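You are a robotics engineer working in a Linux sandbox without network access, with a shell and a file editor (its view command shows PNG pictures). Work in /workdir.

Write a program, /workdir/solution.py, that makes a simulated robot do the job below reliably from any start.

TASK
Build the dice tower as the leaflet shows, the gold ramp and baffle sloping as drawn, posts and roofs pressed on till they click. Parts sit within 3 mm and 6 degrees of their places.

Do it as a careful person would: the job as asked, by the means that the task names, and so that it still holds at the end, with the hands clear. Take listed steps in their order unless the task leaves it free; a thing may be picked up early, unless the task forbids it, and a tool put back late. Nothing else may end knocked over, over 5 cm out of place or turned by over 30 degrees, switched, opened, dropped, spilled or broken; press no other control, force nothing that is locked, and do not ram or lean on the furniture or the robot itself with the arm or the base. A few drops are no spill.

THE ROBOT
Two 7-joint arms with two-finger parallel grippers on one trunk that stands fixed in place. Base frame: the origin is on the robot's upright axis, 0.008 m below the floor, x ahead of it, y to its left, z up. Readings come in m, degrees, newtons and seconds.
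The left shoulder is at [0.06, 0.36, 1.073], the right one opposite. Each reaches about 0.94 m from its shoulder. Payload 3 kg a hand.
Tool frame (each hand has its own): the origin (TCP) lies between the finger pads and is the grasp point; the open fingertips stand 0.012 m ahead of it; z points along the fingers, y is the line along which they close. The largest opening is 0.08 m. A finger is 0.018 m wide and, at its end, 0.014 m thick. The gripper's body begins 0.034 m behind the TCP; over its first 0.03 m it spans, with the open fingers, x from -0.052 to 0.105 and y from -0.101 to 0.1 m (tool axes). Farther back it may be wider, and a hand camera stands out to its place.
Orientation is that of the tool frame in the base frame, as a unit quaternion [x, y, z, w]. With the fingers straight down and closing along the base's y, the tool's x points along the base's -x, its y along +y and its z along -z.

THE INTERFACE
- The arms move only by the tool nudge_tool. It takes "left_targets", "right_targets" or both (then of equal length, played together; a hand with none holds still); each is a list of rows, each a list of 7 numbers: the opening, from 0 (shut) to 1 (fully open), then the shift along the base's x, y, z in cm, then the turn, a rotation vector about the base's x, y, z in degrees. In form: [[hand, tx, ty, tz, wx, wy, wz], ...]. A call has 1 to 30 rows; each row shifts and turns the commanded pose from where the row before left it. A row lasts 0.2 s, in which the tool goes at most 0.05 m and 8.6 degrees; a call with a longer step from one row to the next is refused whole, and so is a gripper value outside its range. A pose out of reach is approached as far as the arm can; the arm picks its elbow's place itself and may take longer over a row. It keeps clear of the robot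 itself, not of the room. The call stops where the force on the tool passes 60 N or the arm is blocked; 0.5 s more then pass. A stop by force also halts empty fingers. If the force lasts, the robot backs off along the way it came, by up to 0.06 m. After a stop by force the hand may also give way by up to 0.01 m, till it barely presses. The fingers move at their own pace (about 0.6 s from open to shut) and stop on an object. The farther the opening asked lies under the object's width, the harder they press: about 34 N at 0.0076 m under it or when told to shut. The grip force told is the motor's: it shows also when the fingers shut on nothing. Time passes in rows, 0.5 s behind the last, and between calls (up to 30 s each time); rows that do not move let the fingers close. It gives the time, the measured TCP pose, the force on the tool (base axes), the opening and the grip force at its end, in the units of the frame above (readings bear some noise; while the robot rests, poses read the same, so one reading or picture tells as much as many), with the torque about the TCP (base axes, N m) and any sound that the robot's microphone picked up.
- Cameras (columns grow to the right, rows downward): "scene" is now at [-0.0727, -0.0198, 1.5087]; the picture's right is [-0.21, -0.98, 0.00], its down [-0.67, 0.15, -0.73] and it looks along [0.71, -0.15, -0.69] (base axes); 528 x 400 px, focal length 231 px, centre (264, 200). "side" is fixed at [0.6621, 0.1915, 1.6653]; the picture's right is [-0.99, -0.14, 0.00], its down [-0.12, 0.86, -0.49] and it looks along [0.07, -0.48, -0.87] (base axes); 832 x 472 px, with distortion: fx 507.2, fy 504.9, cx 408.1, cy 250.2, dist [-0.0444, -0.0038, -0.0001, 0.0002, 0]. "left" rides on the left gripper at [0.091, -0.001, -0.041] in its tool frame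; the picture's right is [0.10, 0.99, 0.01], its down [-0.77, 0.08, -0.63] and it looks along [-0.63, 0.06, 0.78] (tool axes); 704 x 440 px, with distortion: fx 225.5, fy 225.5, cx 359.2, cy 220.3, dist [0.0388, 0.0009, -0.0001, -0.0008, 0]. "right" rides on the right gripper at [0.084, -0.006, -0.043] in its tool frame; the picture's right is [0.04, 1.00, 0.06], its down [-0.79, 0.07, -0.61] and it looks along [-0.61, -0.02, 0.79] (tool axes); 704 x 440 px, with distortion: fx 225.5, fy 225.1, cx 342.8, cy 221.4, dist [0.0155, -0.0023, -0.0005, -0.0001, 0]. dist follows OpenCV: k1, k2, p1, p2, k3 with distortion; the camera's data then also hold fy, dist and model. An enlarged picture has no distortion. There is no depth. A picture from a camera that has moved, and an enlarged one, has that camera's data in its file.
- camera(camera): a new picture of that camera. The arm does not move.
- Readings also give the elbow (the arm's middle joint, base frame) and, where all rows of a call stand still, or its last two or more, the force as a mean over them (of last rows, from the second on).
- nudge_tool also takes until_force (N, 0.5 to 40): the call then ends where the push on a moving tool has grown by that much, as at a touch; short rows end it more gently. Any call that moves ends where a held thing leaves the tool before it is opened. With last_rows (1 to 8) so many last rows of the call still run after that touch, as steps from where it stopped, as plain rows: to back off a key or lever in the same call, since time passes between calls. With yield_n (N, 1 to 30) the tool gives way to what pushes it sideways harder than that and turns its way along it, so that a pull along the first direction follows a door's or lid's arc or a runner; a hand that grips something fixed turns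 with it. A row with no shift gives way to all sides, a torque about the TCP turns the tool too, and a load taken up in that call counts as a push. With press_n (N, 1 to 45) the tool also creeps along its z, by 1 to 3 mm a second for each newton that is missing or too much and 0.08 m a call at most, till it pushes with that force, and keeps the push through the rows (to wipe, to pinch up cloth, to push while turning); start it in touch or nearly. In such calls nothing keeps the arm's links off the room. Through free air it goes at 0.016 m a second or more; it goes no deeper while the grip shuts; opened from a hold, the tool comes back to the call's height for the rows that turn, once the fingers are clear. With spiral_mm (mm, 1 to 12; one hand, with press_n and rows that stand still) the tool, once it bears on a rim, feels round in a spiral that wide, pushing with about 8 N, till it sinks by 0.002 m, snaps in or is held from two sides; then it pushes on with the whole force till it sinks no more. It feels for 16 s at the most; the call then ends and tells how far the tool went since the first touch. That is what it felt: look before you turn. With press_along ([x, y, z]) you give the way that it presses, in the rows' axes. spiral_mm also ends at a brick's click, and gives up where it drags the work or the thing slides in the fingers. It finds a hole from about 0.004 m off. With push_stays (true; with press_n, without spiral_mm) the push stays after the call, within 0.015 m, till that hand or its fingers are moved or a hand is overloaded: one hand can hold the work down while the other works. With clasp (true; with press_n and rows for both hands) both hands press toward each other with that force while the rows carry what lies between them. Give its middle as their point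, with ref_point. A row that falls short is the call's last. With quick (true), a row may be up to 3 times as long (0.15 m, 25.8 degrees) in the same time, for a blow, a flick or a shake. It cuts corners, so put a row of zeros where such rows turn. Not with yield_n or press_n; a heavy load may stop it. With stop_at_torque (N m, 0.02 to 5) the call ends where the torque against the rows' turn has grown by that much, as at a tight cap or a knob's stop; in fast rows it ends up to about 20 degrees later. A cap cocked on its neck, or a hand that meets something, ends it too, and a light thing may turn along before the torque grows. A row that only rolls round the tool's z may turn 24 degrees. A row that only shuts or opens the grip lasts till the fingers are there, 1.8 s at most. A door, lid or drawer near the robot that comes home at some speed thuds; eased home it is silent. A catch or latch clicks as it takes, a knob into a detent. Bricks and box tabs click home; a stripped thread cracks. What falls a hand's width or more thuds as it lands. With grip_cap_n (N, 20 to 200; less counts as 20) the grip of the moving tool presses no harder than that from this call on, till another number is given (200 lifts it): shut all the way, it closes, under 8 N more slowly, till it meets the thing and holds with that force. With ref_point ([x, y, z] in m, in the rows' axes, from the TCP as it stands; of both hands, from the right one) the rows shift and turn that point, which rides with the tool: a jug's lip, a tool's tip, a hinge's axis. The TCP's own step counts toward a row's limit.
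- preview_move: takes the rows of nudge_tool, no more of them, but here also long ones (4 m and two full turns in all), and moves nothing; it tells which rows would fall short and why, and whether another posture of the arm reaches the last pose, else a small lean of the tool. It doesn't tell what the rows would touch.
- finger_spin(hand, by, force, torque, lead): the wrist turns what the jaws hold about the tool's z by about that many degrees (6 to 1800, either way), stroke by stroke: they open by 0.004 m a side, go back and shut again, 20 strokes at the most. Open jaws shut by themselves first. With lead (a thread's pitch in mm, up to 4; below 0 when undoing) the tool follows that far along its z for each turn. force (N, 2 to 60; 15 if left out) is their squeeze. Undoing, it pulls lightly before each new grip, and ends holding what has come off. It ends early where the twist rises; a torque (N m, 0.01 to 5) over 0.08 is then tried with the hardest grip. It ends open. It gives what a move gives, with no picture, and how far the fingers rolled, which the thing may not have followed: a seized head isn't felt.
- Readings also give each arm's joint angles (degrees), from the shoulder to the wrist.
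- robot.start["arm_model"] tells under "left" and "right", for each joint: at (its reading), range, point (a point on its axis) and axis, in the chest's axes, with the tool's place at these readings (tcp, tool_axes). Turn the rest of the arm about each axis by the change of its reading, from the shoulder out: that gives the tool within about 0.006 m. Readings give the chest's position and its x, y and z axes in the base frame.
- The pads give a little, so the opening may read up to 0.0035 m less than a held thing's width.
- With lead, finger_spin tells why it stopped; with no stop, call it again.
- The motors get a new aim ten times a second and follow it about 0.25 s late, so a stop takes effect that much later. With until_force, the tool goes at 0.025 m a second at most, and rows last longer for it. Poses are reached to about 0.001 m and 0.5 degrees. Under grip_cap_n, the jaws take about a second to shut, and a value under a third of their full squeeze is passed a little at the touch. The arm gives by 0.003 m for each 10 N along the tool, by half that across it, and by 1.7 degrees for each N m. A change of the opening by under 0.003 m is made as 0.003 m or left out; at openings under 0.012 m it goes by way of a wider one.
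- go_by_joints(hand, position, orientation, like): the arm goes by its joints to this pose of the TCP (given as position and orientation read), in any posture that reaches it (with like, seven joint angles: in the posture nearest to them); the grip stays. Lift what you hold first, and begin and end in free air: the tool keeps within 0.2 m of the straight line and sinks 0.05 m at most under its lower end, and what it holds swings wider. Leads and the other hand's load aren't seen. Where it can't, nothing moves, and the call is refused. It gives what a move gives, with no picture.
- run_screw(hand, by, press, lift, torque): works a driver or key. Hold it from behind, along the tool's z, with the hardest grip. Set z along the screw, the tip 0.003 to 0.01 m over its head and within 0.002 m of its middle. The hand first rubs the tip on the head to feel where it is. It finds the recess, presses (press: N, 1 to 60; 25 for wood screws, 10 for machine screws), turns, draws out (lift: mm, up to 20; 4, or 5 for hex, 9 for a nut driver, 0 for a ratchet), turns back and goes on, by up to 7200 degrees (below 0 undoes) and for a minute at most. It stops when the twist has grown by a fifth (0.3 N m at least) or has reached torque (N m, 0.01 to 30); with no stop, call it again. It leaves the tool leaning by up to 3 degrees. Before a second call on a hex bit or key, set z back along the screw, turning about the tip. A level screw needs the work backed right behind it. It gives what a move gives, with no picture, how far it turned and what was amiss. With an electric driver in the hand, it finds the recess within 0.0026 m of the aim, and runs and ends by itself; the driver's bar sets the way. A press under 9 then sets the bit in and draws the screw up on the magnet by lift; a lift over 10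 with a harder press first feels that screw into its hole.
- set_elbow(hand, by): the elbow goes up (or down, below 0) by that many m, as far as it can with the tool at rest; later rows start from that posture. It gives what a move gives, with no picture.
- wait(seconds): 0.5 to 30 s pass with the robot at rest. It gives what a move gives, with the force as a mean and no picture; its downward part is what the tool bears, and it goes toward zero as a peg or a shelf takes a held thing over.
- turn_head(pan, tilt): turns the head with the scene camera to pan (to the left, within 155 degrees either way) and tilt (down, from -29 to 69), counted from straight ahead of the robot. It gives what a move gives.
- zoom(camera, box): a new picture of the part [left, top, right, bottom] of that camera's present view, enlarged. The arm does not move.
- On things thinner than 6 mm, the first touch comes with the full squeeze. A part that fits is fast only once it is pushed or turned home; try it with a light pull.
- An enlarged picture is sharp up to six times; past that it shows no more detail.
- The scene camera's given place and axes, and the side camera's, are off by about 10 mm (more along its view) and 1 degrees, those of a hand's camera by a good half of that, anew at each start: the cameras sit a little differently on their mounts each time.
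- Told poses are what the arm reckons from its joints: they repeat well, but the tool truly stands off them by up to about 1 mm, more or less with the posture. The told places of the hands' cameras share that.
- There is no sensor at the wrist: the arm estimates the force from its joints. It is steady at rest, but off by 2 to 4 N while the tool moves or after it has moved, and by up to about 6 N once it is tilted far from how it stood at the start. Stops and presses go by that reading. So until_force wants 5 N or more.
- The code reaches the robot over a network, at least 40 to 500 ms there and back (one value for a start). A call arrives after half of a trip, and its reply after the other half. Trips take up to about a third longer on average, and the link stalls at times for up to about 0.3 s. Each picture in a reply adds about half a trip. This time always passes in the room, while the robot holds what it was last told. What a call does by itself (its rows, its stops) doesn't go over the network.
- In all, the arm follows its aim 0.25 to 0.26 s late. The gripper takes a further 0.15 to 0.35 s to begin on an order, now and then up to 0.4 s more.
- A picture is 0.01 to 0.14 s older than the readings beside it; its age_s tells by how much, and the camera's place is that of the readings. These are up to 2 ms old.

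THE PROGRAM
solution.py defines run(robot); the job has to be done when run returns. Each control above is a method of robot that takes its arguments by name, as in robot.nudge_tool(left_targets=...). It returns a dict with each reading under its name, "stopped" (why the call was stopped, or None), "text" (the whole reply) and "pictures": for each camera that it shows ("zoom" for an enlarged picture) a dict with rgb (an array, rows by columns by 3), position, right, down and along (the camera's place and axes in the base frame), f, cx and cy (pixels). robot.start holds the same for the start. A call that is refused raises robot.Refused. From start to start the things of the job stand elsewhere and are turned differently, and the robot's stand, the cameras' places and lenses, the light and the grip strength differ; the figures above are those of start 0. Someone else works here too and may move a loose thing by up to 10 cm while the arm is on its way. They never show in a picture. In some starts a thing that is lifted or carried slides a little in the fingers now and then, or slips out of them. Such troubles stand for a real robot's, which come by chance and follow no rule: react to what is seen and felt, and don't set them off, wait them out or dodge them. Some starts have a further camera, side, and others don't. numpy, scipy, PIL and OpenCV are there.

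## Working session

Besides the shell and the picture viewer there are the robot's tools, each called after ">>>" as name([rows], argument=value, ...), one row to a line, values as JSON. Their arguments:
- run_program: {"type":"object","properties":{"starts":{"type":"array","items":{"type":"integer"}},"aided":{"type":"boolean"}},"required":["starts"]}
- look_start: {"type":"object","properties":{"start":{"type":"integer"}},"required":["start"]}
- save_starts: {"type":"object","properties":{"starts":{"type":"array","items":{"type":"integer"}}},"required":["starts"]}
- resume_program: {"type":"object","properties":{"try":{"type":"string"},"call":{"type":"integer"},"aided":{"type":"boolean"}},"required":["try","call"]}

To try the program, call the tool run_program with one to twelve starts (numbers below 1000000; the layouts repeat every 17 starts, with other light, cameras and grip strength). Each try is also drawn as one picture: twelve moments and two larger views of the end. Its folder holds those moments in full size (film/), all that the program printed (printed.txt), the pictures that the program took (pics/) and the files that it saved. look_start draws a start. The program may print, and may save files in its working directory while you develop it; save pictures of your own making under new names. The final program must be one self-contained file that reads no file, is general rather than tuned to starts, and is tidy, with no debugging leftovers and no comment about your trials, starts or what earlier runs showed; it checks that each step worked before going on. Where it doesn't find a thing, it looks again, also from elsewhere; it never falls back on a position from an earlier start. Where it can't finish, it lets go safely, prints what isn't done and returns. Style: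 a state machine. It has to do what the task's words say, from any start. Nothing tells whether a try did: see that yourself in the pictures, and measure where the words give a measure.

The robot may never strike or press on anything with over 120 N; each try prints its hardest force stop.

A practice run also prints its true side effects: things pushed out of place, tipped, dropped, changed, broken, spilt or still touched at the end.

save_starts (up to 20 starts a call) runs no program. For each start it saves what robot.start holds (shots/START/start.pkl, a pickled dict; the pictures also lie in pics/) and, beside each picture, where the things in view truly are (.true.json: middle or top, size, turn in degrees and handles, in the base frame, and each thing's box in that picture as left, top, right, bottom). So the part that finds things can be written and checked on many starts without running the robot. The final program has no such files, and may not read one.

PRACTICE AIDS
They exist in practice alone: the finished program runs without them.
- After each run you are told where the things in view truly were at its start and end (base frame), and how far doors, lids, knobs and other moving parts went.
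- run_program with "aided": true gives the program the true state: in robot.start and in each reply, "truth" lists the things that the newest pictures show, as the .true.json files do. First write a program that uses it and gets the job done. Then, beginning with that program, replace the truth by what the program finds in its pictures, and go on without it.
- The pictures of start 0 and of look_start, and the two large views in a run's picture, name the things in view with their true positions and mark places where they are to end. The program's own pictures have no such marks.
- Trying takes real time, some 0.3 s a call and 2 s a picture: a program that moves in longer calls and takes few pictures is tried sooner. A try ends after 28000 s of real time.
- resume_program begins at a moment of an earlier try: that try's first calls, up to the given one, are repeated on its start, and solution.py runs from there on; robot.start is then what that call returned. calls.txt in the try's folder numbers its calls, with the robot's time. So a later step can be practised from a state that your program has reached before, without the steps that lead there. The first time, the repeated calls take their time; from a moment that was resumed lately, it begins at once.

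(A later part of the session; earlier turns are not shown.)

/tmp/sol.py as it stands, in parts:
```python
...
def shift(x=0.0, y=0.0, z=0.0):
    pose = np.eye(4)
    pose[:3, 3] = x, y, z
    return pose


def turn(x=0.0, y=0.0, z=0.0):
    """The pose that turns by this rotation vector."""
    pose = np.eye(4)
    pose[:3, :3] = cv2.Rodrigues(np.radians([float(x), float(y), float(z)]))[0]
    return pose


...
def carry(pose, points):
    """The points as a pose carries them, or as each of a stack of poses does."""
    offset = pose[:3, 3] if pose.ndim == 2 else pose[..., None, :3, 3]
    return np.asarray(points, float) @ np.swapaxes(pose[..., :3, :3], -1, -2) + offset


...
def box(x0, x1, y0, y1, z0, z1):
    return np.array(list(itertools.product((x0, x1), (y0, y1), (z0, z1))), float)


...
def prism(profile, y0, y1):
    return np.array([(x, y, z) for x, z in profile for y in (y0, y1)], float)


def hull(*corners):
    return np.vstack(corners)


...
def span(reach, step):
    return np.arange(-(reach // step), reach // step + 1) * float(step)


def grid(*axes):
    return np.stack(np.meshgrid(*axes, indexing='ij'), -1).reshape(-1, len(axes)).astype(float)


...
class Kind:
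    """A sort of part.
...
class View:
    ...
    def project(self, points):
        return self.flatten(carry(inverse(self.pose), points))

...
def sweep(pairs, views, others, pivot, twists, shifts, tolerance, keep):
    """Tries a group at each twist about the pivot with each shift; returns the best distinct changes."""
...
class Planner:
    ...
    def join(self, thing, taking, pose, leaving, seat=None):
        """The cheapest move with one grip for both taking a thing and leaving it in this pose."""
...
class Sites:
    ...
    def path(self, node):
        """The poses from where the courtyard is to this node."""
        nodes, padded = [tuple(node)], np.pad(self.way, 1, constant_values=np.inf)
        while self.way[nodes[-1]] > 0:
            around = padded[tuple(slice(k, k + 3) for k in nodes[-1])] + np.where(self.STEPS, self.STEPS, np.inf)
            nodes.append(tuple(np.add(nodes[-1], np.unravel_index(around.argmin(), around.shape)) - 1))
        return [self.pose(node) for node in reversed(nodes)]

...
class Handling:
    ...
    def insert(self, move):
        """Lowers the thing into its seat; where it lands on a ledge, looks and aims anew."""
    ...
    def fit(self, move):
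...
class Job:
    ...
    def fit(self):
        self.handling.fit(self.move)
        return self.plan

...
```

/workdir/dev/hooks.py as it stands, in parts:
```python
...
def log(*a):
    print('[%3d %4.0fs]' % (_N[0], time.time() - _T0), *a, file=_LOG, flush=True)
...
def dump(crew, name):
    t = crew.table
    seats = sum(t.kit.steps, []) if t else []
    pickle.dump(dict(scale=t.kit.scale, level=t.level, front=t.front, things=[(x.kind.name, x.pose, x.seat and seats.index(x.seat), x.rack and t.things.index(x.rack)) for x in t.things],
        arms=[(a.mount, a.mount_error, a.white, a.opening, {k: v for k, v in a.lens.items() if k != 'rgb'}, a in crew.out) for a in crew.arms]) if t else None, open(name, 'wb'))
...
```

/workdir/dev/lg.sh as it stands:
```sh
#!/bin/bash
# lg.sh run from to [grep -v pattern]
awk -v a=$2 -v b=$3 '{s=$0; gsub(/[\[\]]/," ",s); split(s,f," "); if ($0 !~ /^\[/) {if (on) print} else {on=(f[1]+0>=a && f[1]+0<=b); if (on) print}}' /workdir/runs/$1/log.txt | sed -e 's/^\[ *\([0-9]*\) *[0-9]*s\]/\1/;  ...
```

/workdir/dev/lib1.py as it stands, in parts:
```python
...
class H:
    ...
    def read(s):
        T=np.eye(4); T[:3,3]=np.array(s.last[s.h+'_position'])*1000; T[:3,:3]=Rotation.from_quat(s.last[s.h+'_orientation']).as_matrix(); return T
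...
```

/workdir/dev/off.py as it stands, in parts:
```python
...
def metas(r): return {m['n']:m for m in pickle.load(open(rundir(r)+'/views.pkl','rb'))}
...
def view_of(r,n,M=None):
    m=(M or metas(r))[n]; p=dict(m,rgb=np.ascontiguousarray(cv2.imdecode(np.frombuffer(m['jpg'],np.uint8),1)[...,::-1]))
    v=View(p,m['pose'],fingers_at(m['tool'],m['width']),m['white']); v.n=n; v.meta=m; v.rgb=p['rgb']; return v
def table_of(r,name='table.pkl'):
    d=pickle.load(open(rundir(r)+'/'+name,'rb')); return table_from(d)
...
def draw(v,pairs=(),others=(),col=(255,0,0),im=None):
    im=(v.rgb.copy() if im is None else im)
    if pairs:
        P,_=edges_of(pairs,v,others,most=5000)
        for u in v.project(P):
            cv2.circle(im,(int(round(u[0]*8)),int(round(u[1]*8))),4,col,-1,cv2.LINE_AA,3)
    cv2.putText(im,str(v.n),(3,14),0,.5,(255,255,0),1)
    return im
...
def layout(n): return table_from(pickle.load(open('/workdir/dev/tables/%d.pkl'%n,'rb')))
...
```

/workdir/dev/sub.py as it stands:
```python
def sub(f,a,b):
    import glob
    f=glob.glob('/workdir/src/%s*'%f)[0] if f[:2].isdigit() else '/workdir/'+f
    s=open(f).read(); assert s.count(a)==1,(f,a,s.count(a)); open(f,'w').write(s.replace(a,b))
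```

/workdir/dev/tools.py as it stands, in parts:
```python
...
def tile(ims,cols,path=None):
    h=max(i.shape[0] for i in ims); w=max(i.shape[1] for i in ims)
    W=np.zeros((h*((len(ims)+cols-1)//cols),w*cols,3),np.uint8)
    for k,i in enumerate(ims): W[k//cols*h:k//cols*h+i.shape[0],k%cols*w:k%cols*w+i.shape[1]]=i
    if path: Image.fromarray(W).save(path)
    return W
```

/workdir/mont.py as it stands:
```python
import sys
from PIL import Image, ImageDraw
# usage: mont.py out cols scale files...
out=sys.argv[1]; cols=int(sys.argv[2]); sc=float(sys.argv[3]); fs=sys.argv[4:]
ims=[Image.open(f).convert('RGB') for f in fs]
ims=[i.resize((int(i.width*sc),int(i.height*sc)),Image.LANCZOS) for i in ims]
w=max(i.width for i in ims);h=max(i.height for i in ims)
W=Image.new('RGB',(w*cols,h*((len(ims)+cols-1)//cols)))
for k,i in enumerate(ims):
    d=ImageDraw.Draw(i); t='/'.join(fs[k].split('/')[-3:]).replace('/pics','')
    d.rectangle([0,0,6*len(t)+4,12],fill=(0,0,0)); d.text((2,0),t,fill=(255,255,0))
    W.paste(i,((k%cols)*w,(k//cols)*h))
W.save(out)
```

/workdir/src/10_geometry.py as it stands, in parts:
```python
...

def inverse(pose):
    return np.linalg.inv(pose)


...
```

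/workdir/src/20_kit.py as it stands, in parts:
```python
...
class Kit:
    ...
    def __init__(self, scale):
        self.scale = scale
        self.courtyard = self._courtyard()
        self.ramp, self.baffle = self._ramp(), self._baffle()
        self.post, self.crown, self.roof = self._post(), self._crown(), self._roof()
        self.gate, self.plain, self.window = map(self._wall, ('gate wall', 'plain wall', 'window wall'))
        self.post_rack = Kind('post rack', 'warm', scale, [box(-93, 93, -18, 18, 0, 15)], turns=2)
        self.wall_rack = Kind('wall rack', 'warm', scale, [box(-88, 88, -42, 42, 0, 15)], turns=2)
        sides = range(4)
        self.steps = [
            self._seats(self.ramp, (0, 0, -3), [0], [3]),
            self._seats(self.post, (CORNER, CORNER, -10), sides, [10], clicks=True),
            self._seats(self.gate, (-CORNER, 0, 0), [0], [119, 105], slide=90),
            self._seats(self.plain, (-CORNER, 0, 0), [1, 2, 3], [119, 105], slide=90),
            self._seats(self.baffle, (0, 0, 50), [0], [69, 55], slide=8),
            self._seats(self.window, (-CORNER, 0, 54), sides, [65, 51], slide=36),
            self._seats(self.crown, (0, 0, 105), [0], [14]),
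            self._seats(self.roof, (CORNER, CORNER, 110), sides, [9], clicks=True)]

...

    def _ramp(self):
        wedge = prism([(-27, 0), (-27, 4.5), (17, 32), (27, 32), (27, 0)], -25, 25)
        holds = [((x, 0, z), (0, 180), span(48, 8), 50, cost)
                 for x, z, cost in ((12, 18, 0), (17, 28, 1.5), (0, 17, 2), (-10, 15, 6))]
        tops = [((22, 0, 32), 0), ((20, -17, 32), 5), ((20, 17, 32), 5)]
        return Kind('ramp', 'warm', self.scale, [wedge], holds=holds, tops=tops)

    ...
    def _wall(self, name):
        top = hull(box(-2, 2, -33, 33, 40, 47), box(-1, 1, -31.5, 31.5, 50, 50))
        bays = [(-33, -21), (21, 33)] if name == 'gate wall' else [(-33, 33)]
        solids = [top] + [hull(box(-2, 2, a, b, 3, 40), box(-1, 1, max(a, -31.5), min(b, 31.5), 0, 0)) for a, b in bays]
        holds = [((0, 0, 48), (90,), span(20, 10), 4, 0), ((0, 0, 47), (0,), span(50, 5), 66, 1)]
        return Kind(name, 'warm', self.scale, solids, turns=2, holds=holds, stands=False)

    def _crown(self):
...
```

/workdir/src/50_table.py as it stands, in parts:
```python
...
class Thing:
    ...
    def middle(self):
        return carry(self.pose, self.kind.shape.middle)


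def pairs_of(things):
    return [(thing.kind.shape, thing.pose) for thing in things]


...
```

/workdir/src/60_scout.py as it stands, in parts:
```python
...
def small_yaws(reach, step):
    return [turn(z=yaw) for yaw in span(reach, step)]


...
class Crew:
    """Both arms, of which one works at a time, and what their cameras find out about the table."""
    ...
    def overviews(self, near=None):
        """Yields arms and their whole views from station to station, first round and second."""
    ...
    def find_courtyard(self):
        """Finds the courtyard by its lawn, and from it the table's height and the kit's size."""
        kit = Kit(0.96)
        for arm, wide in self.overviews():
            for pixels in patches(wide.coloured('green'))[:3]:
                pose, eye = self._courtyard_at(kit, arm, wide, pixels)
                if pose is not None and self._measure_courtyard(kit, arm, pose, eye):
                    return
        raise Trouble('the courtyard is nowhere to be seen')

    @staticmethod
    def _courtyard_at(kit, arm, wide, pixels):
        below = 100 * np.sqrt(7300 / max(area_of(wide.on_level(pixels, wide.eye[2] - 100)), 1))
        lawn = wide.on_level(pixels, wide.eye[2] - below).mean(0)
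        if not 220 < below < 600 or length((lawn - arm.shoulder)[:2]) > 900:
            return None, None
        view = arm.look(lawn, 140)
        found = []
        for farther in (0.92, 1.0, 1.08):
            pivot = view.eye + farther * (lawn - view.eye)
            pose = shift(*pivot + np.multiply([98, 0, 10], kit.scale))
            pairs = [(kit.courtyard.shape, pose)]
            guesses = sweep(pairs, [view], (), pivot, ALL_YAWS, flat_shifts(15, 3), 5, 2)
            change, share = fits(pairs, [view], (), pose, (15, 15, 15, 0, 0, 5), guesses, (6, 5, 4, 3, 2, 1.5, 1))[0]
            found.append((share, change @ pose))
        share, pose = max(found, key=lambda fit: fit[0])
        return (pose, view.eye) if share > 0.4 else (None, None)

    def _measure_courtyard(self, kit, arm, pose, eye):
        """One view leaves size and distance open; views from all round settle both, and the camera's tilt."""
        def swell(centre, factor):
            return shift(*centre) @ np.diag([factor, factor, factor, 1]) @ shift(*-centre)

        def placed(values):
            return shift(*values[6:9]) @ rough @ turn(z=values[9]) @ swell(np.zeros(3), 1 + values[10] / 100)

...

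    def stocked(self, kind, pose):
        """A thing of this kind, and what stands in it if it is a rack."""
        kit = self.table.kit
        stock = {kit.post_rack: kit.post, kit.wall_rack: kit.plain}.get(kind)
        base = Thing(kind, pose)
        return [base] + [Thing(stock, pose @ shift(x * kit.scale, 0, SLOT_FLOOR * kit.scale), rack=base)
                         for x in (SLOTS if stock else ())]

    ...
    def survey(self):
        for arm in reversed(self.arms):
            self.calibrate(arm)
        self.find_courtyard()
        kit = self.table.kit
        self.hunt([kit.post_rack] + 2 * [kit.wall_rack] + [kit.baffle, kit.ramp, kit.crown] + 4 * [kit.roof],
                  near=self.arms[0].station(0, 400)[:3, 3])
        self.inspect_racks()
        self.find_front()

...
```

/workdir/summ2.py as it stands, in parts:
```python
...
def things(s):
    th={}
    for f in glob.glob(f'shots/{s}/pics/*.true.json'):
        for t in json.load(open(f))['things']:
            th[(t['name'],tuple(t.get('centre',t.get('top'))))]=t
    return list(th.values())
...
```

View /tmp/v.png

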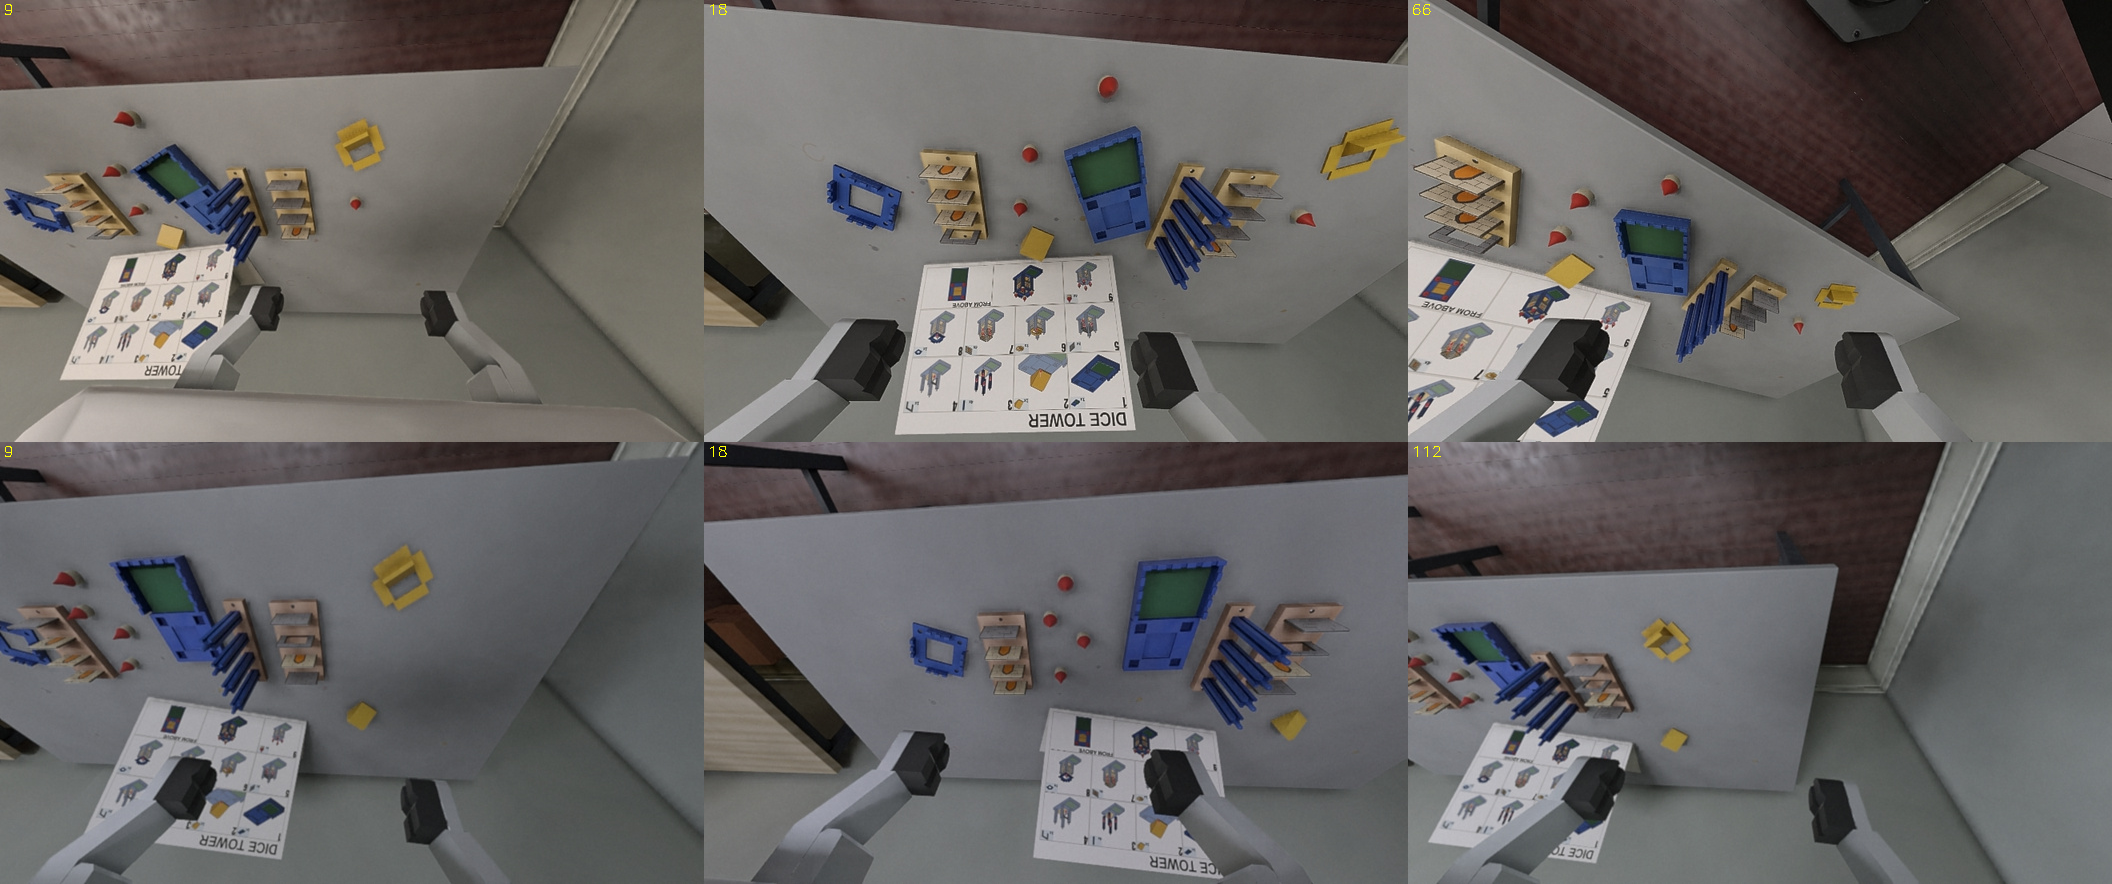

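```bash
cd /workdir && python3 - <<'E'
exec(open('/workdir/dev/off.py').read())
from scipy.optimize import least_squares
obs={11:[(18,-1,0,220,265),(18,1,0,408,255),(18,-1,1,192,433),(18,1,1,431,430),(9,-1,0,110,255),(9,-1,1,61,380)],
     10:[(9,-1,0,149,256),(9,1,0,306,279),(9,1,1,282,417),(18,-1,0,347,267),(18,-1,1,330,418),(112,1,0,225,300),(112,1,1,180,421),(112,-1,1,21,400)]}
ims=[]
for n,O in obs.items():
    r='013_start%d'%n; M=metas(r); t=layout(n); V={k:view_of(r,k,M) for k in {o[0] for o in O}}
    def P(p,s,h): return carry(shift(p[0],p[1],t.level)@turn(z=p[2])@turn(y=p[3]),np.stack([0*s,s*p[4]/2,h*p[5]],-1))
    f=lambda p:np.concatenate([V[k].project(P(p,np.array(s*1.),np.array(h*1.)))-[u,v] for k,s,h,u,v in O])
    s=least_squares(f,[950,-200,0,20,410,330]); print(n,s.x,abs(s.fun).max(),t.kit.scale)
    if n==11: p=s.x; S,H=np.meshgrid(np.linspace(1.05,-1.05,880),np.linspace(1.05,-.05,760)); im=cv2.remap(V[18].rgb,V[18].project(P(p,S.ravel(),H.ravel())).reshape(760,880,2).astype(np.float32),None,cv2.INTER_CUBIC); ims.append(im)
tile(ims,1,'/tmp/v.png')
E
```

```text
11 [ 937.85 -272.48    9.12   30.61  410.08  295.09] 1.5320380294045037 0.9479314457740299
10 [982.06 -27.8   -4.88  27.93 384.52 279.94] 5.203994750706954 0.9384088585934091
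```

View /tmp/v.png

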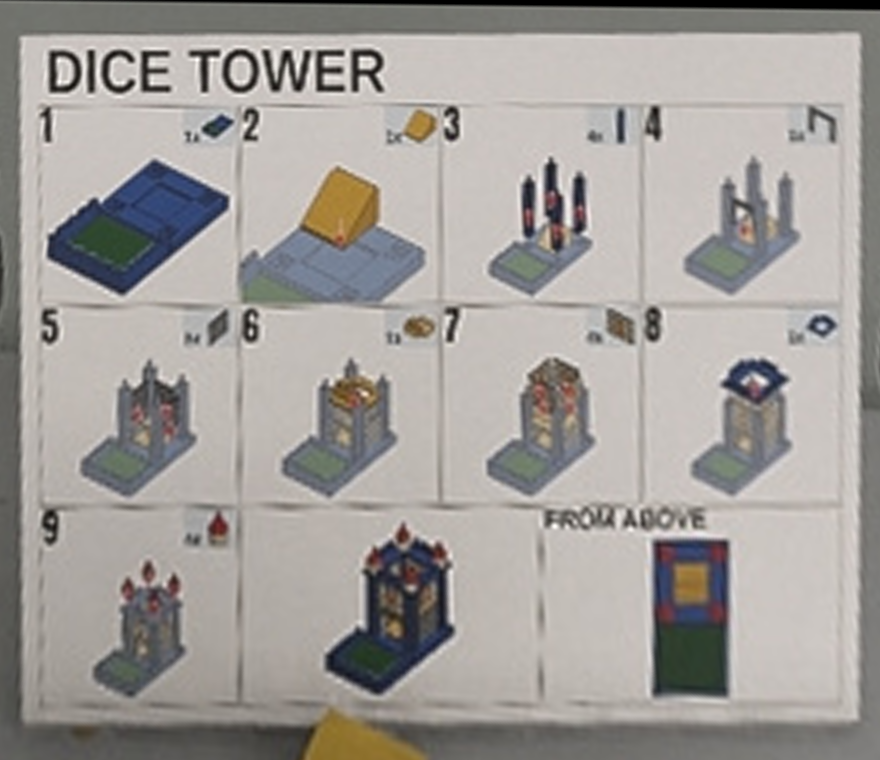

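```bash
cd /workdir && cat > dev/stat.py <<'E'
import re,sys,glob
# stat.py runprefix : one line per run: per part: aims, stop heights
for d in sorted(glob.glob('/workdir/runs/%s*'%sys.argv[1]),key=lambda s:int(s.split('start')[1])):
    try: L=open(d+'/log.txt').read()
    except OSError: continue
    out=[]
    for blk in re.split(r'\] TAKE ',L)[1:]:
        m=re.match(r'(\w\w)[\w ]* by (\w)\w+ width (\d+) lean (\S+) cost (\S+) (\S+)',blk)
        if not m: continue
        hs=[float(x.split()[2]) for x in re.findall(r"until_force': \d+\} \w+ at \[([^\]]*)\]",blk)]
        tag=m[1]+('e' if int(m[3])>55 else '')+m[2].upper()+(m[4] if m[4]!='+0' else '')
        out.append(tag+('>aside' if m[6]=='aside' else ':'+'/'.join('%.0f'%h if abs(h)>9 else '%.1f'%h for h in hs[:5]))+('!' if 'TROUBLE' in blk else ''))
    print(d.split('/')[-1][4:],' '.join(out))
E
python3 dev/stat.py 015; python3 - <<'E'
import sys; sys.path.insert(0,'/workdir/dev')
from sub import sub
sub('20','''        top = hull(box(-2, 2, -33, 33, 40, 47), box(-1, 1, -31.5, 31.5, 50, 50))
        bays = [(-33, -21), (21, 33)] if name == 'gate wall' else [(-33, 33)]
        solids = [top] + [hull(box(-2, 2, a, b, 3, 40), box(-1, 1, max(a, -31.5), min(b, 31.5), 0, 0)) for a, b in bays]
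        holds = [((0, 0, 48), (90,), span(20, 10), 4, 0), ((0, 0, 47), (0,), span(50, 5), 66, 1)]
        return Kind(name, 'warm', self.scale, solids, turns=2, holds=holds, stands=False)
''','''        gate = name == 'gate wall'
        jamb = hull(box(-2.1, 2.1, 20, 30.6, 0, 50), box(-1.7, 1.7, 33, 33, 2, 48))
        solids = [box(-2.1, 2.1, -20, 20, 40 if gate else 0, 50), jamb, jamb * [1, -1, 1]]
        lines = [((20 if gate else 11, z), (30.2, z)) for z in np.ravel(grid([10, 20, 30, 40], [0])[:, :1] + [-0.3, 0.3])]
        lines += [((30.2, 0), (30.2, 50)), ((20, 10), (20, 20)), ((20, 30), (20, 40)), ((10, 40), (10, 50))]
        joints = [np.c_[[x, x], line] * [1, side, 1] for line in lines for x in (-2.1, 2.1) for side in (-1, 1)]
        holds = [((0, 0, 48), (90,), span(20, 10), 4, 0), ((0, 0, 47), (0,), span(50, 5), 66, 1)]
        return Kind(name, 'warm', self.scale, solids, joints, turns=2, holds=holds, stands=False)
''')
sub('20','''np.ravel(grid([10, 20, 30, 40], [0])[:, :1] + [-0.3, 0.3])]''','''grid([10, 20, 30, 40], [-0.3, 0.3]).sum(1)]''')
sub('20','''        sides = range(4)
        self.steps''','''        self.leaflet = self._leaflet()
        sides = range(4)
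        self.steps''')
sub('20','''    def _ramp(self):''','''    @staticmethod
    def _leaflet():
        """A tent card with its foot at the origin, cut in slices so that a height map follows its slope."""
        slope = carry(turn(y=30), [0, 0, 1])[::2]
        steps = np.linspace(0, 296, 21)
        solids = [prism([low * slope, high * slope, (high * slope[0], 0), (low * slope[0], 0)], -205, 205)
                  for low, high in zip(steps, steps[1:])]
        lines = [((0, -196, z), (0, 196, z)) for z in (9.5, 94, 180, 265)]
        lines += [((0, y, 94), (0, y, 265)) for y in span(196, 98)]
        return Kind('leaflet', 'blue', 1.0, solids, carry(turn(y=30), lines))

    def _ramp(self):''')
sub('60','''    def stocked(self, kind, pose):''','''    def find_leaflet(self):
        """The leaflet's card stands behind the parts, where the hands have to keep clear of it."""
        table = self.table
        foot = np.r_[table.courtyard.middle[:2] + [220, 0], table.level]
        pairs, views = [(table.kit.leaflet.shape, shift(*foot))], []
        for _, wide in itertools.islice(self.overviews(near=foot), 5):
            views = views[-1:] + [wide]
            if len(views) > 1:
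                shifts = grid(span(220, 10), span(350, 10), [0])
                guesses = sweep(pairs, views, (), foot, small_yaws(36, 3), shifts, 10, 8)
                change, share = fits(pairs, views, (), shift(*foot), (20, 20, 0.1, 0, 0, 5), guesses, (16, 12, 9, 7, 5, 4))[0]
                if share > 0.45:
                    table.things.append(Thing(table.kit.leaflet, change @ shift(*foot)))
                    return

    def stocked(self, kind, pose):''')
sub('60','''        self.find_courtyard()
        kit''','''        self.find_courtyard()
        self.find_leaflet()
        kit''')
E
cat > /tmp/t.py <<'E'
exec(open('/workdir/dev/off.py').read())
_f=fits
def fits(*a,**k):
    r=_f(*a,**k); print(np.array([x[1] for x in r]),end=' '); return r
for n in map(int,sys.argv[1:]):
    r='013_start%d'%n if n!=9 else '015_start9'; t=layout(n); M=metas(r)
    t.things=[x for x in t.things if x.kind.name!='leaflet']; lev=t.level
    if n==9: t.level=table_of(r).level
    wides=[k for k,m in M.items() if m['f']<300 and abs(m['tool'][0,3]-590)<5 and k>22]
    c=Crew.__new__(Crew); c.table=t
    wides.sort(key=lambda k:abs(M[k]['tool'][1,3]-t.courtyard.middle[1]))
    c.overviews=lambda near:((None,view_of(r,k,M)) for k in wides)
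    t0=time.time(); c.find_leaflet(); print(n,t.things[-1].kind.name,round(time.time()-t0),round(t.kit.scale,3))
    v=view_of(r,wides[0],M); im=draw(v,pairs_of(t.things[-1:])); u=int(np.clip(v.project(t.things[-1].middle)[0],150,550))
    Image.fromarray(cv2.resize(im[222:,u-150:u+150],None,fx=1.6,fy=1.6,interpolation=cv2.INTER_CUBIC)).save('/tmp/lf%02d.png'%n)
    if t.things[-1].kind.name=='leaflet':
        d=t.saved; p=t.things[-1].pose; p[2,3]=lev; d['things']=[x for x in d['things'] if x[0]!='leaflet']+[('leaflet',p,None,None)]; pickle.dump(d,open('/workdir/dev/tables/%d.pkl'%n,'wb'))
E
(python3 /tmp/t.py 0 1 2 3 4 5 6 > /tmp/o1 2>&1 & python3 /tmp/t.py 7 8 9 10 11 12 >/tmp/o2 2>&1; wait); cat /tmp/o1 /tmp/o2; python3 mont.py /tmp/v.png 4 1 /tmp/lf*.png
```

```text
start0 raR-16:-0.3 poR:2.0 poR:2.1 poR:1.3 poR+5:1.5 gaR:20 plR:99/101/100/20 plR:21 pleR-15:100/99/100/100/99
start5 raL-8:-0.0 poR:!
start6 roR>aside raL+8>aside raR:1.7 poR:1.3 poR:1.9 poR+10:1.6 poR+15:1.8 gaeL+20:86 plR:22 plR:21 plR:24 baL>aside baR+5:0.7 wiR:0.1 wiR:-0.2 wiR+10:49/49/1.0 wieL+30:31 crR:0.1 roR:1.1 roR:0.8 roR:1.8 roR-24:0.8
start9 raL+8>aside raR+8:-0.3 poR:0.5 poR+15:0.1 poR+10:0.1 poR-25:1.8 gaR:20 plR+20:45 pleR-30:83 pleL-45:87 baL>aside baR-5:3.2 wiR+10:0.3 wiR:-0.2 wiR+10:-0.2 wieR+15:29 crR:0.1 roR:1.5 roR:1.7 roR+12:1.5 roR-36:!
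[0.25 0.2  0.2  0.2  0.16 0.15 0.12 0.12] [0.26 0.26 0.25 0.25 0.25 0.18 0.15 0.11] [0.53 0.49 0.43 0.4  0.36 0.34 0.34 0.29] 0 leaflet 9 0.977
[0.4  0.39 0.37 0.35 0.35 0.31 0.28 0.26] [0.49 0.47 0.44 0.4  0.39 0.36 0.34 0.26] 1 leaflet 6 0.979
[0.38 0.38 0.36 0.36 0.35 0.31 0.31 0.3 ] [0.46 0.39 0.37 0.37 0.35 0.33 0.33 0.32] 2 leaflet 7 0.954
[0.57 0.5  0.47 0.46 0.45 0.41 0.36 0.32] 3 leaflet 3 0.93
[0.65 0.62 0.61 0.6  0.53 0.53 0.52 0.5 ] 4 leaflet 3 0.98
[0.35 0.35 0.3  0.3  0.27 0.26 0.26 0.23] [0.37 0.37 0.32 0.27 0.26 0.26 0.25 0.24] [0.46 0.43 0.43 0.4  0.39 0.36 0.32 0.31] 5 leaflet 9 0.956
[0.78 0.77 0.77 0.67 0.55 0.53 0.52 0.5 ] 6 leaflet 3 0.991
[0.51 0.48 0.45 0.45 0.42 0.4  0.36 0.34] 7 leaflet 3 0.932
[0.55 0.52 0.5  0.48 0.46 0.45 0.4  0.39] 8 leaflet 3 0.965
[0.55 0.55 0.53 0.52 0.48 0.46 0.42 0.36] 9 leaflet 3 0.999
[0.52 0.46 0.46 0.43 0.4  0.39 0.39 0.37] 10 leaflet 3 0.938
[0.75 0.73 0.7  0.63 0.55 0.52 0.51 0.5 ] 11 leaflet 3 0.948
[0.61 0.6  0.58 0.5  0.49 0.49 0.46 0.42] 12 leaflet 3 0.942
```

View /tmp/v.png

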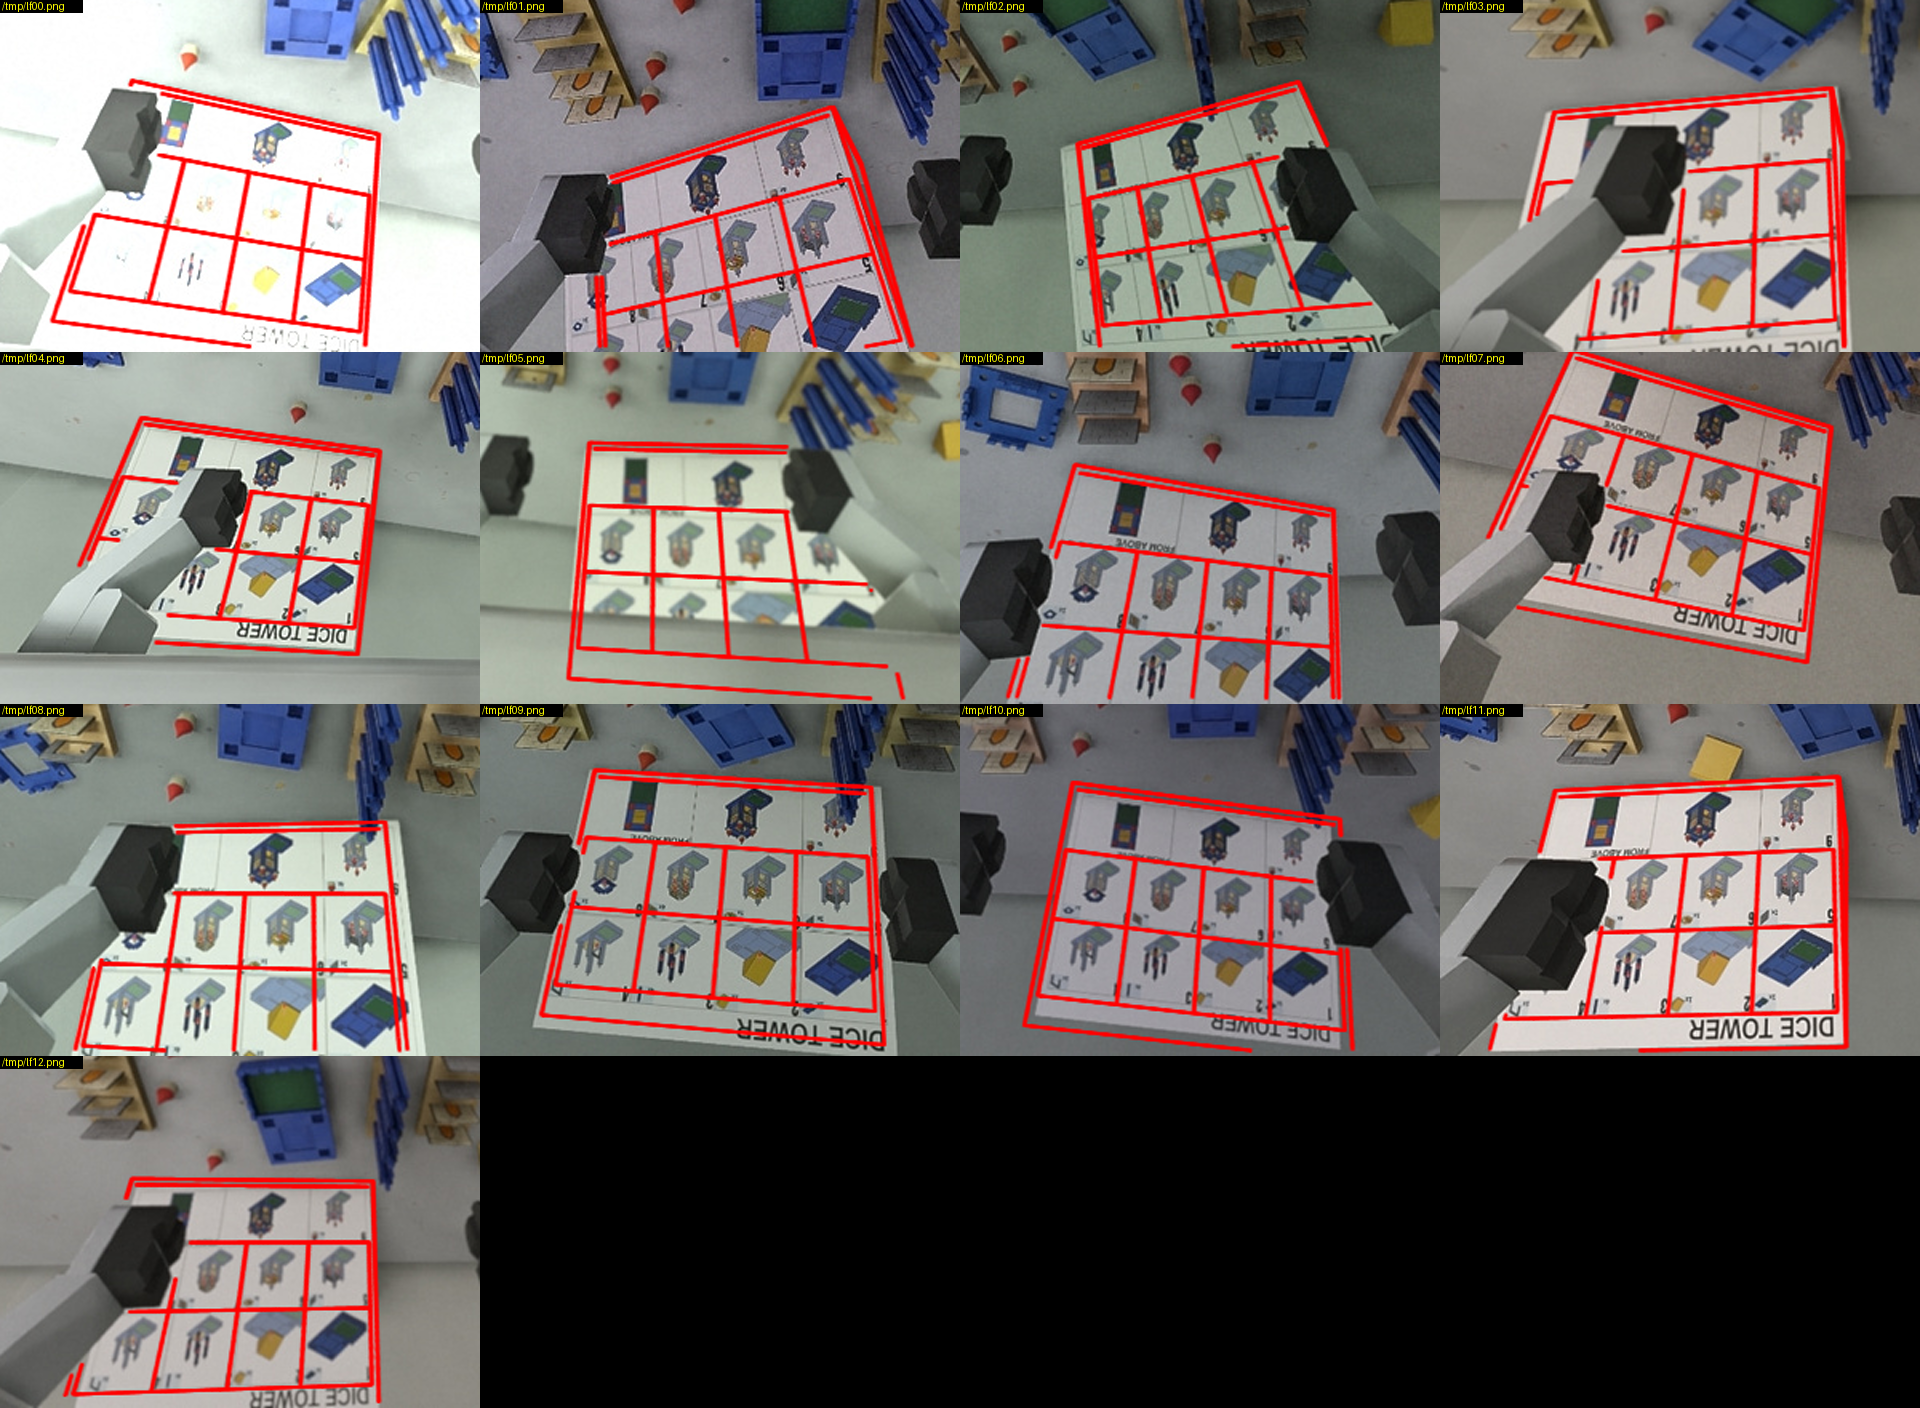

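```bash
cd /workdir && python3 - <<'E'
import sys,re; sys.path.insert(0,'/workdir/dev')
from sub import sub
s=open('src/60_scout.py').read()
a=s.index('    def find_leaflet'); b=s.index('    def stocked')
s=s[:a]+'''    def find_leaflet(self):
        """The leaflet's card stands behind the parts, and the hands have to keep clear of it."""
        table, leaflet = self.table, self.table.kit.leaflet
        foot = np.r_[table.courtyard.middle[:2] + [220, 0], table.level]
        views, found = [], []
        for _, wide in itertools.islice(self.overviews(near=foot), 5):
            views = views[-1:] + [wide]
            for size in 1.01 + span(0.09, 0.03) if len(views) > 1 else ():
                pose = swell(foot, size) @ shift(*foot)
                pairs = [(leaflet.shape, pose)]
                guesses = sweep(pairs, views, (), foot, small_yaws(36, 3), grid(span(200, 10), span(300, 10), [0]), 10, 2)
                change, share = fits(pairs, views, (), pose, (20, 20, 0, 0, 0, 5), guesses, (16, 12, 9, 7, 5, 4))[0]
                found.append((share, change @ pose))
            share, pose = max(found, key=lambda fit: fit[0], default=(0, None))
            if share > 0.55:
                break
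        if share > 0.3:
            table.things.append(Thing(leaflet, pose))

'''+s[b:]
open('src/60_scout.py','w').write(s)
sub('60','''        def swell(centre, factor):
            return shift(*centre) @ np.diag([factor, factor, factor, 1]) @ shift(*-centre)

''','')
sub('10','''def inverse(pose):''','''def swell(centre, factor):
    return shift(*centre) @ np.diag([factor, factor, factor, 1]) @ shift(*-centre)


def inverse(pose):''')
E
sed -i 's/print(np.array(\[x\[1\] for x in r\]),end=. .)/print("%.2f"%r[0][1],end=" ")/' /tmp/t.py
(python3 /tmp/t.py 0 1 2 3 4 5 > /tmp/o1 2>&1 & python3 /tmp/t.py 6 7 8 9 10 11 12 >/tmp/o2 2>&1; wait); cat /tmp/o1 /tmp/o2; python3 mont.py /tmp/v.png 5 .7 /tmp/lf*.png;  dev/lg.sh 015_start0 250 330 '! row|sight|FIT' | sed -n '/TAKE plain/,$p' | head -16
```

```text
0.24 0.23 0.23 0.20 0.22 0.21 0.25 0.25 0.22 0.25 0.24 0.27 0.21 0.22 0.41 0.35 0.50 0.47 0.44 0.41 0.30 0.58 0.51 0.73 0.76 0.67 0.60 0.57 0 leaflet 60 0.977
0.38 0.43 0.44 0.43 0.47 0.52 0.59 1 leaflet 15 0.979
0.45 0.45 0.49 0.53 0.54 0.76 0.66 2 leaflet 15 0.954
0.40 0.43 0.51 0.55 0.71 0.60 0.53 3 leaflet 15 0.93
0.47 0.69 0.66 0.55 0.52 0.49 0.53 4 leaflet 15 0.98
0.33 0.33 0.31 0.38 0.43 0.42 0.41 0.35 0.29 0.32 0.31 0.44 0.43 0.36 0.35 0.37 0.39 0.46 0.53 0.52 0.35 5 leaflet 45 0.956
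0.51 0.53 0.64 0.79 0.56 0.58 0.50 6 leaflet 16 0.991
0.46 0.58 0.70 0.53 0.42 0.41 0.44 7 leaflet 15 0.932
0.47 0.50 0.47 0.63 0.82 0.60 0.63 8 leaflet 15 0.965
0.49 0.45 0.55 0.56 0.79 0.65 0.51 9 leaflet 15 0.999
0.53 0.76 0.57 0.48 0.45 0.49 0.36 10 leaflet 15 0.938
0.47 0.52 0.61 0.65 0.49 0.45 0.37 11 leaflet 15 0.948
0.42 0.54 0.74 0.64 0.51 0.43 0.45 12 leaflet 15 0.942
279 TAKE plain wall by right width 4 lean +0 cost 0.2 [-0. -37. 0.]
287 grasped width 3.1/3.9 [-0.04 -0. 0.37 -0. -0.23 -0.] [0.2 0.6 -1.5]
290 in hand [-0.13 -0.15 0.29 0.09 0.99 -0.51] [0.95, 0.95, 0.94, 0.96] w 3.1 T [0.7 -0.3 1.1] yaw 0.4 tilt 0/1.2
294 aim: hand [-0.05 -0.27 0.42 0.13 1.38 -0.65] tower [-0.15 0.14 -0.04 0.04 -0.07 0.02] [0.94, 0.83] T [-0.4 0.2 1.] yaw 1.1 tilt 1/0.5
296 steered 2 [-0.07 0.11 -0.16] [0.14 -0.04 0.02]
297 {'uf': 8} STOP at [0.34 0.64 98.79 -0.04 -0.14 0.02] F [-0.4 1.1 -1.4] w 3.1 
300 aim: hand [-0.08 -0.16 -0.21 0.24 1.31 -0.51] tower [-0.05 -0.2 0.08 0.02 -0.07 0.07] [0.94, 0.85] T [0.4 -0. 1.5] yaw 0.8 tilt 2/0.2
304 steered 4 [-0.04 -0.07 -0.75] [-0.31 0.26 0.06]
305 {'uf': 8} STOP at [-0.14 0.48 100.71 0.15 0.31 0.06] F [-0.5 0. -0.9] w 3.1 
308 aim: hand [0.13 -0.05 0.07 0.19 1.16 -0.6] tower [-0.16 -0.19 0.08 0.04 -0.05 0.04] [0.93, 0.86] T [0.2 0.2 1.1] yaw 0.1 tilt 1/0.2
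313 steered 5 [0.1 -0.12 0.06] [-0.25 -0.03 0.18]
314 {'uf': 8} STOP at [0.17 1.07 99.62 0.09 0.25 0.29] F [-0.2 0.9 -1.5] w 3.1 
317 aim: hand [0.13 -0.27 0.32 0.24 1.3 -0.6] tower [-0.37 -0.22 0. 0.02 -0.07 0.1] [0.94, 0.86] T [0.3 0.1 0.7] yaw 0.7 tilt 1/0.2
319 steered 2 [0.14 -0.07 -0.01] [0.15 0.13 0.23]
321 {'uf': 8} STOP at [-0.25 -0.64 20.25 0.13 -0.03 0.23] F [1. -0.4 1.7] w 3.1 
324 TAKE plain wall by right width 4 lean +0 cost 0.2 [37. -0. 0.]
```

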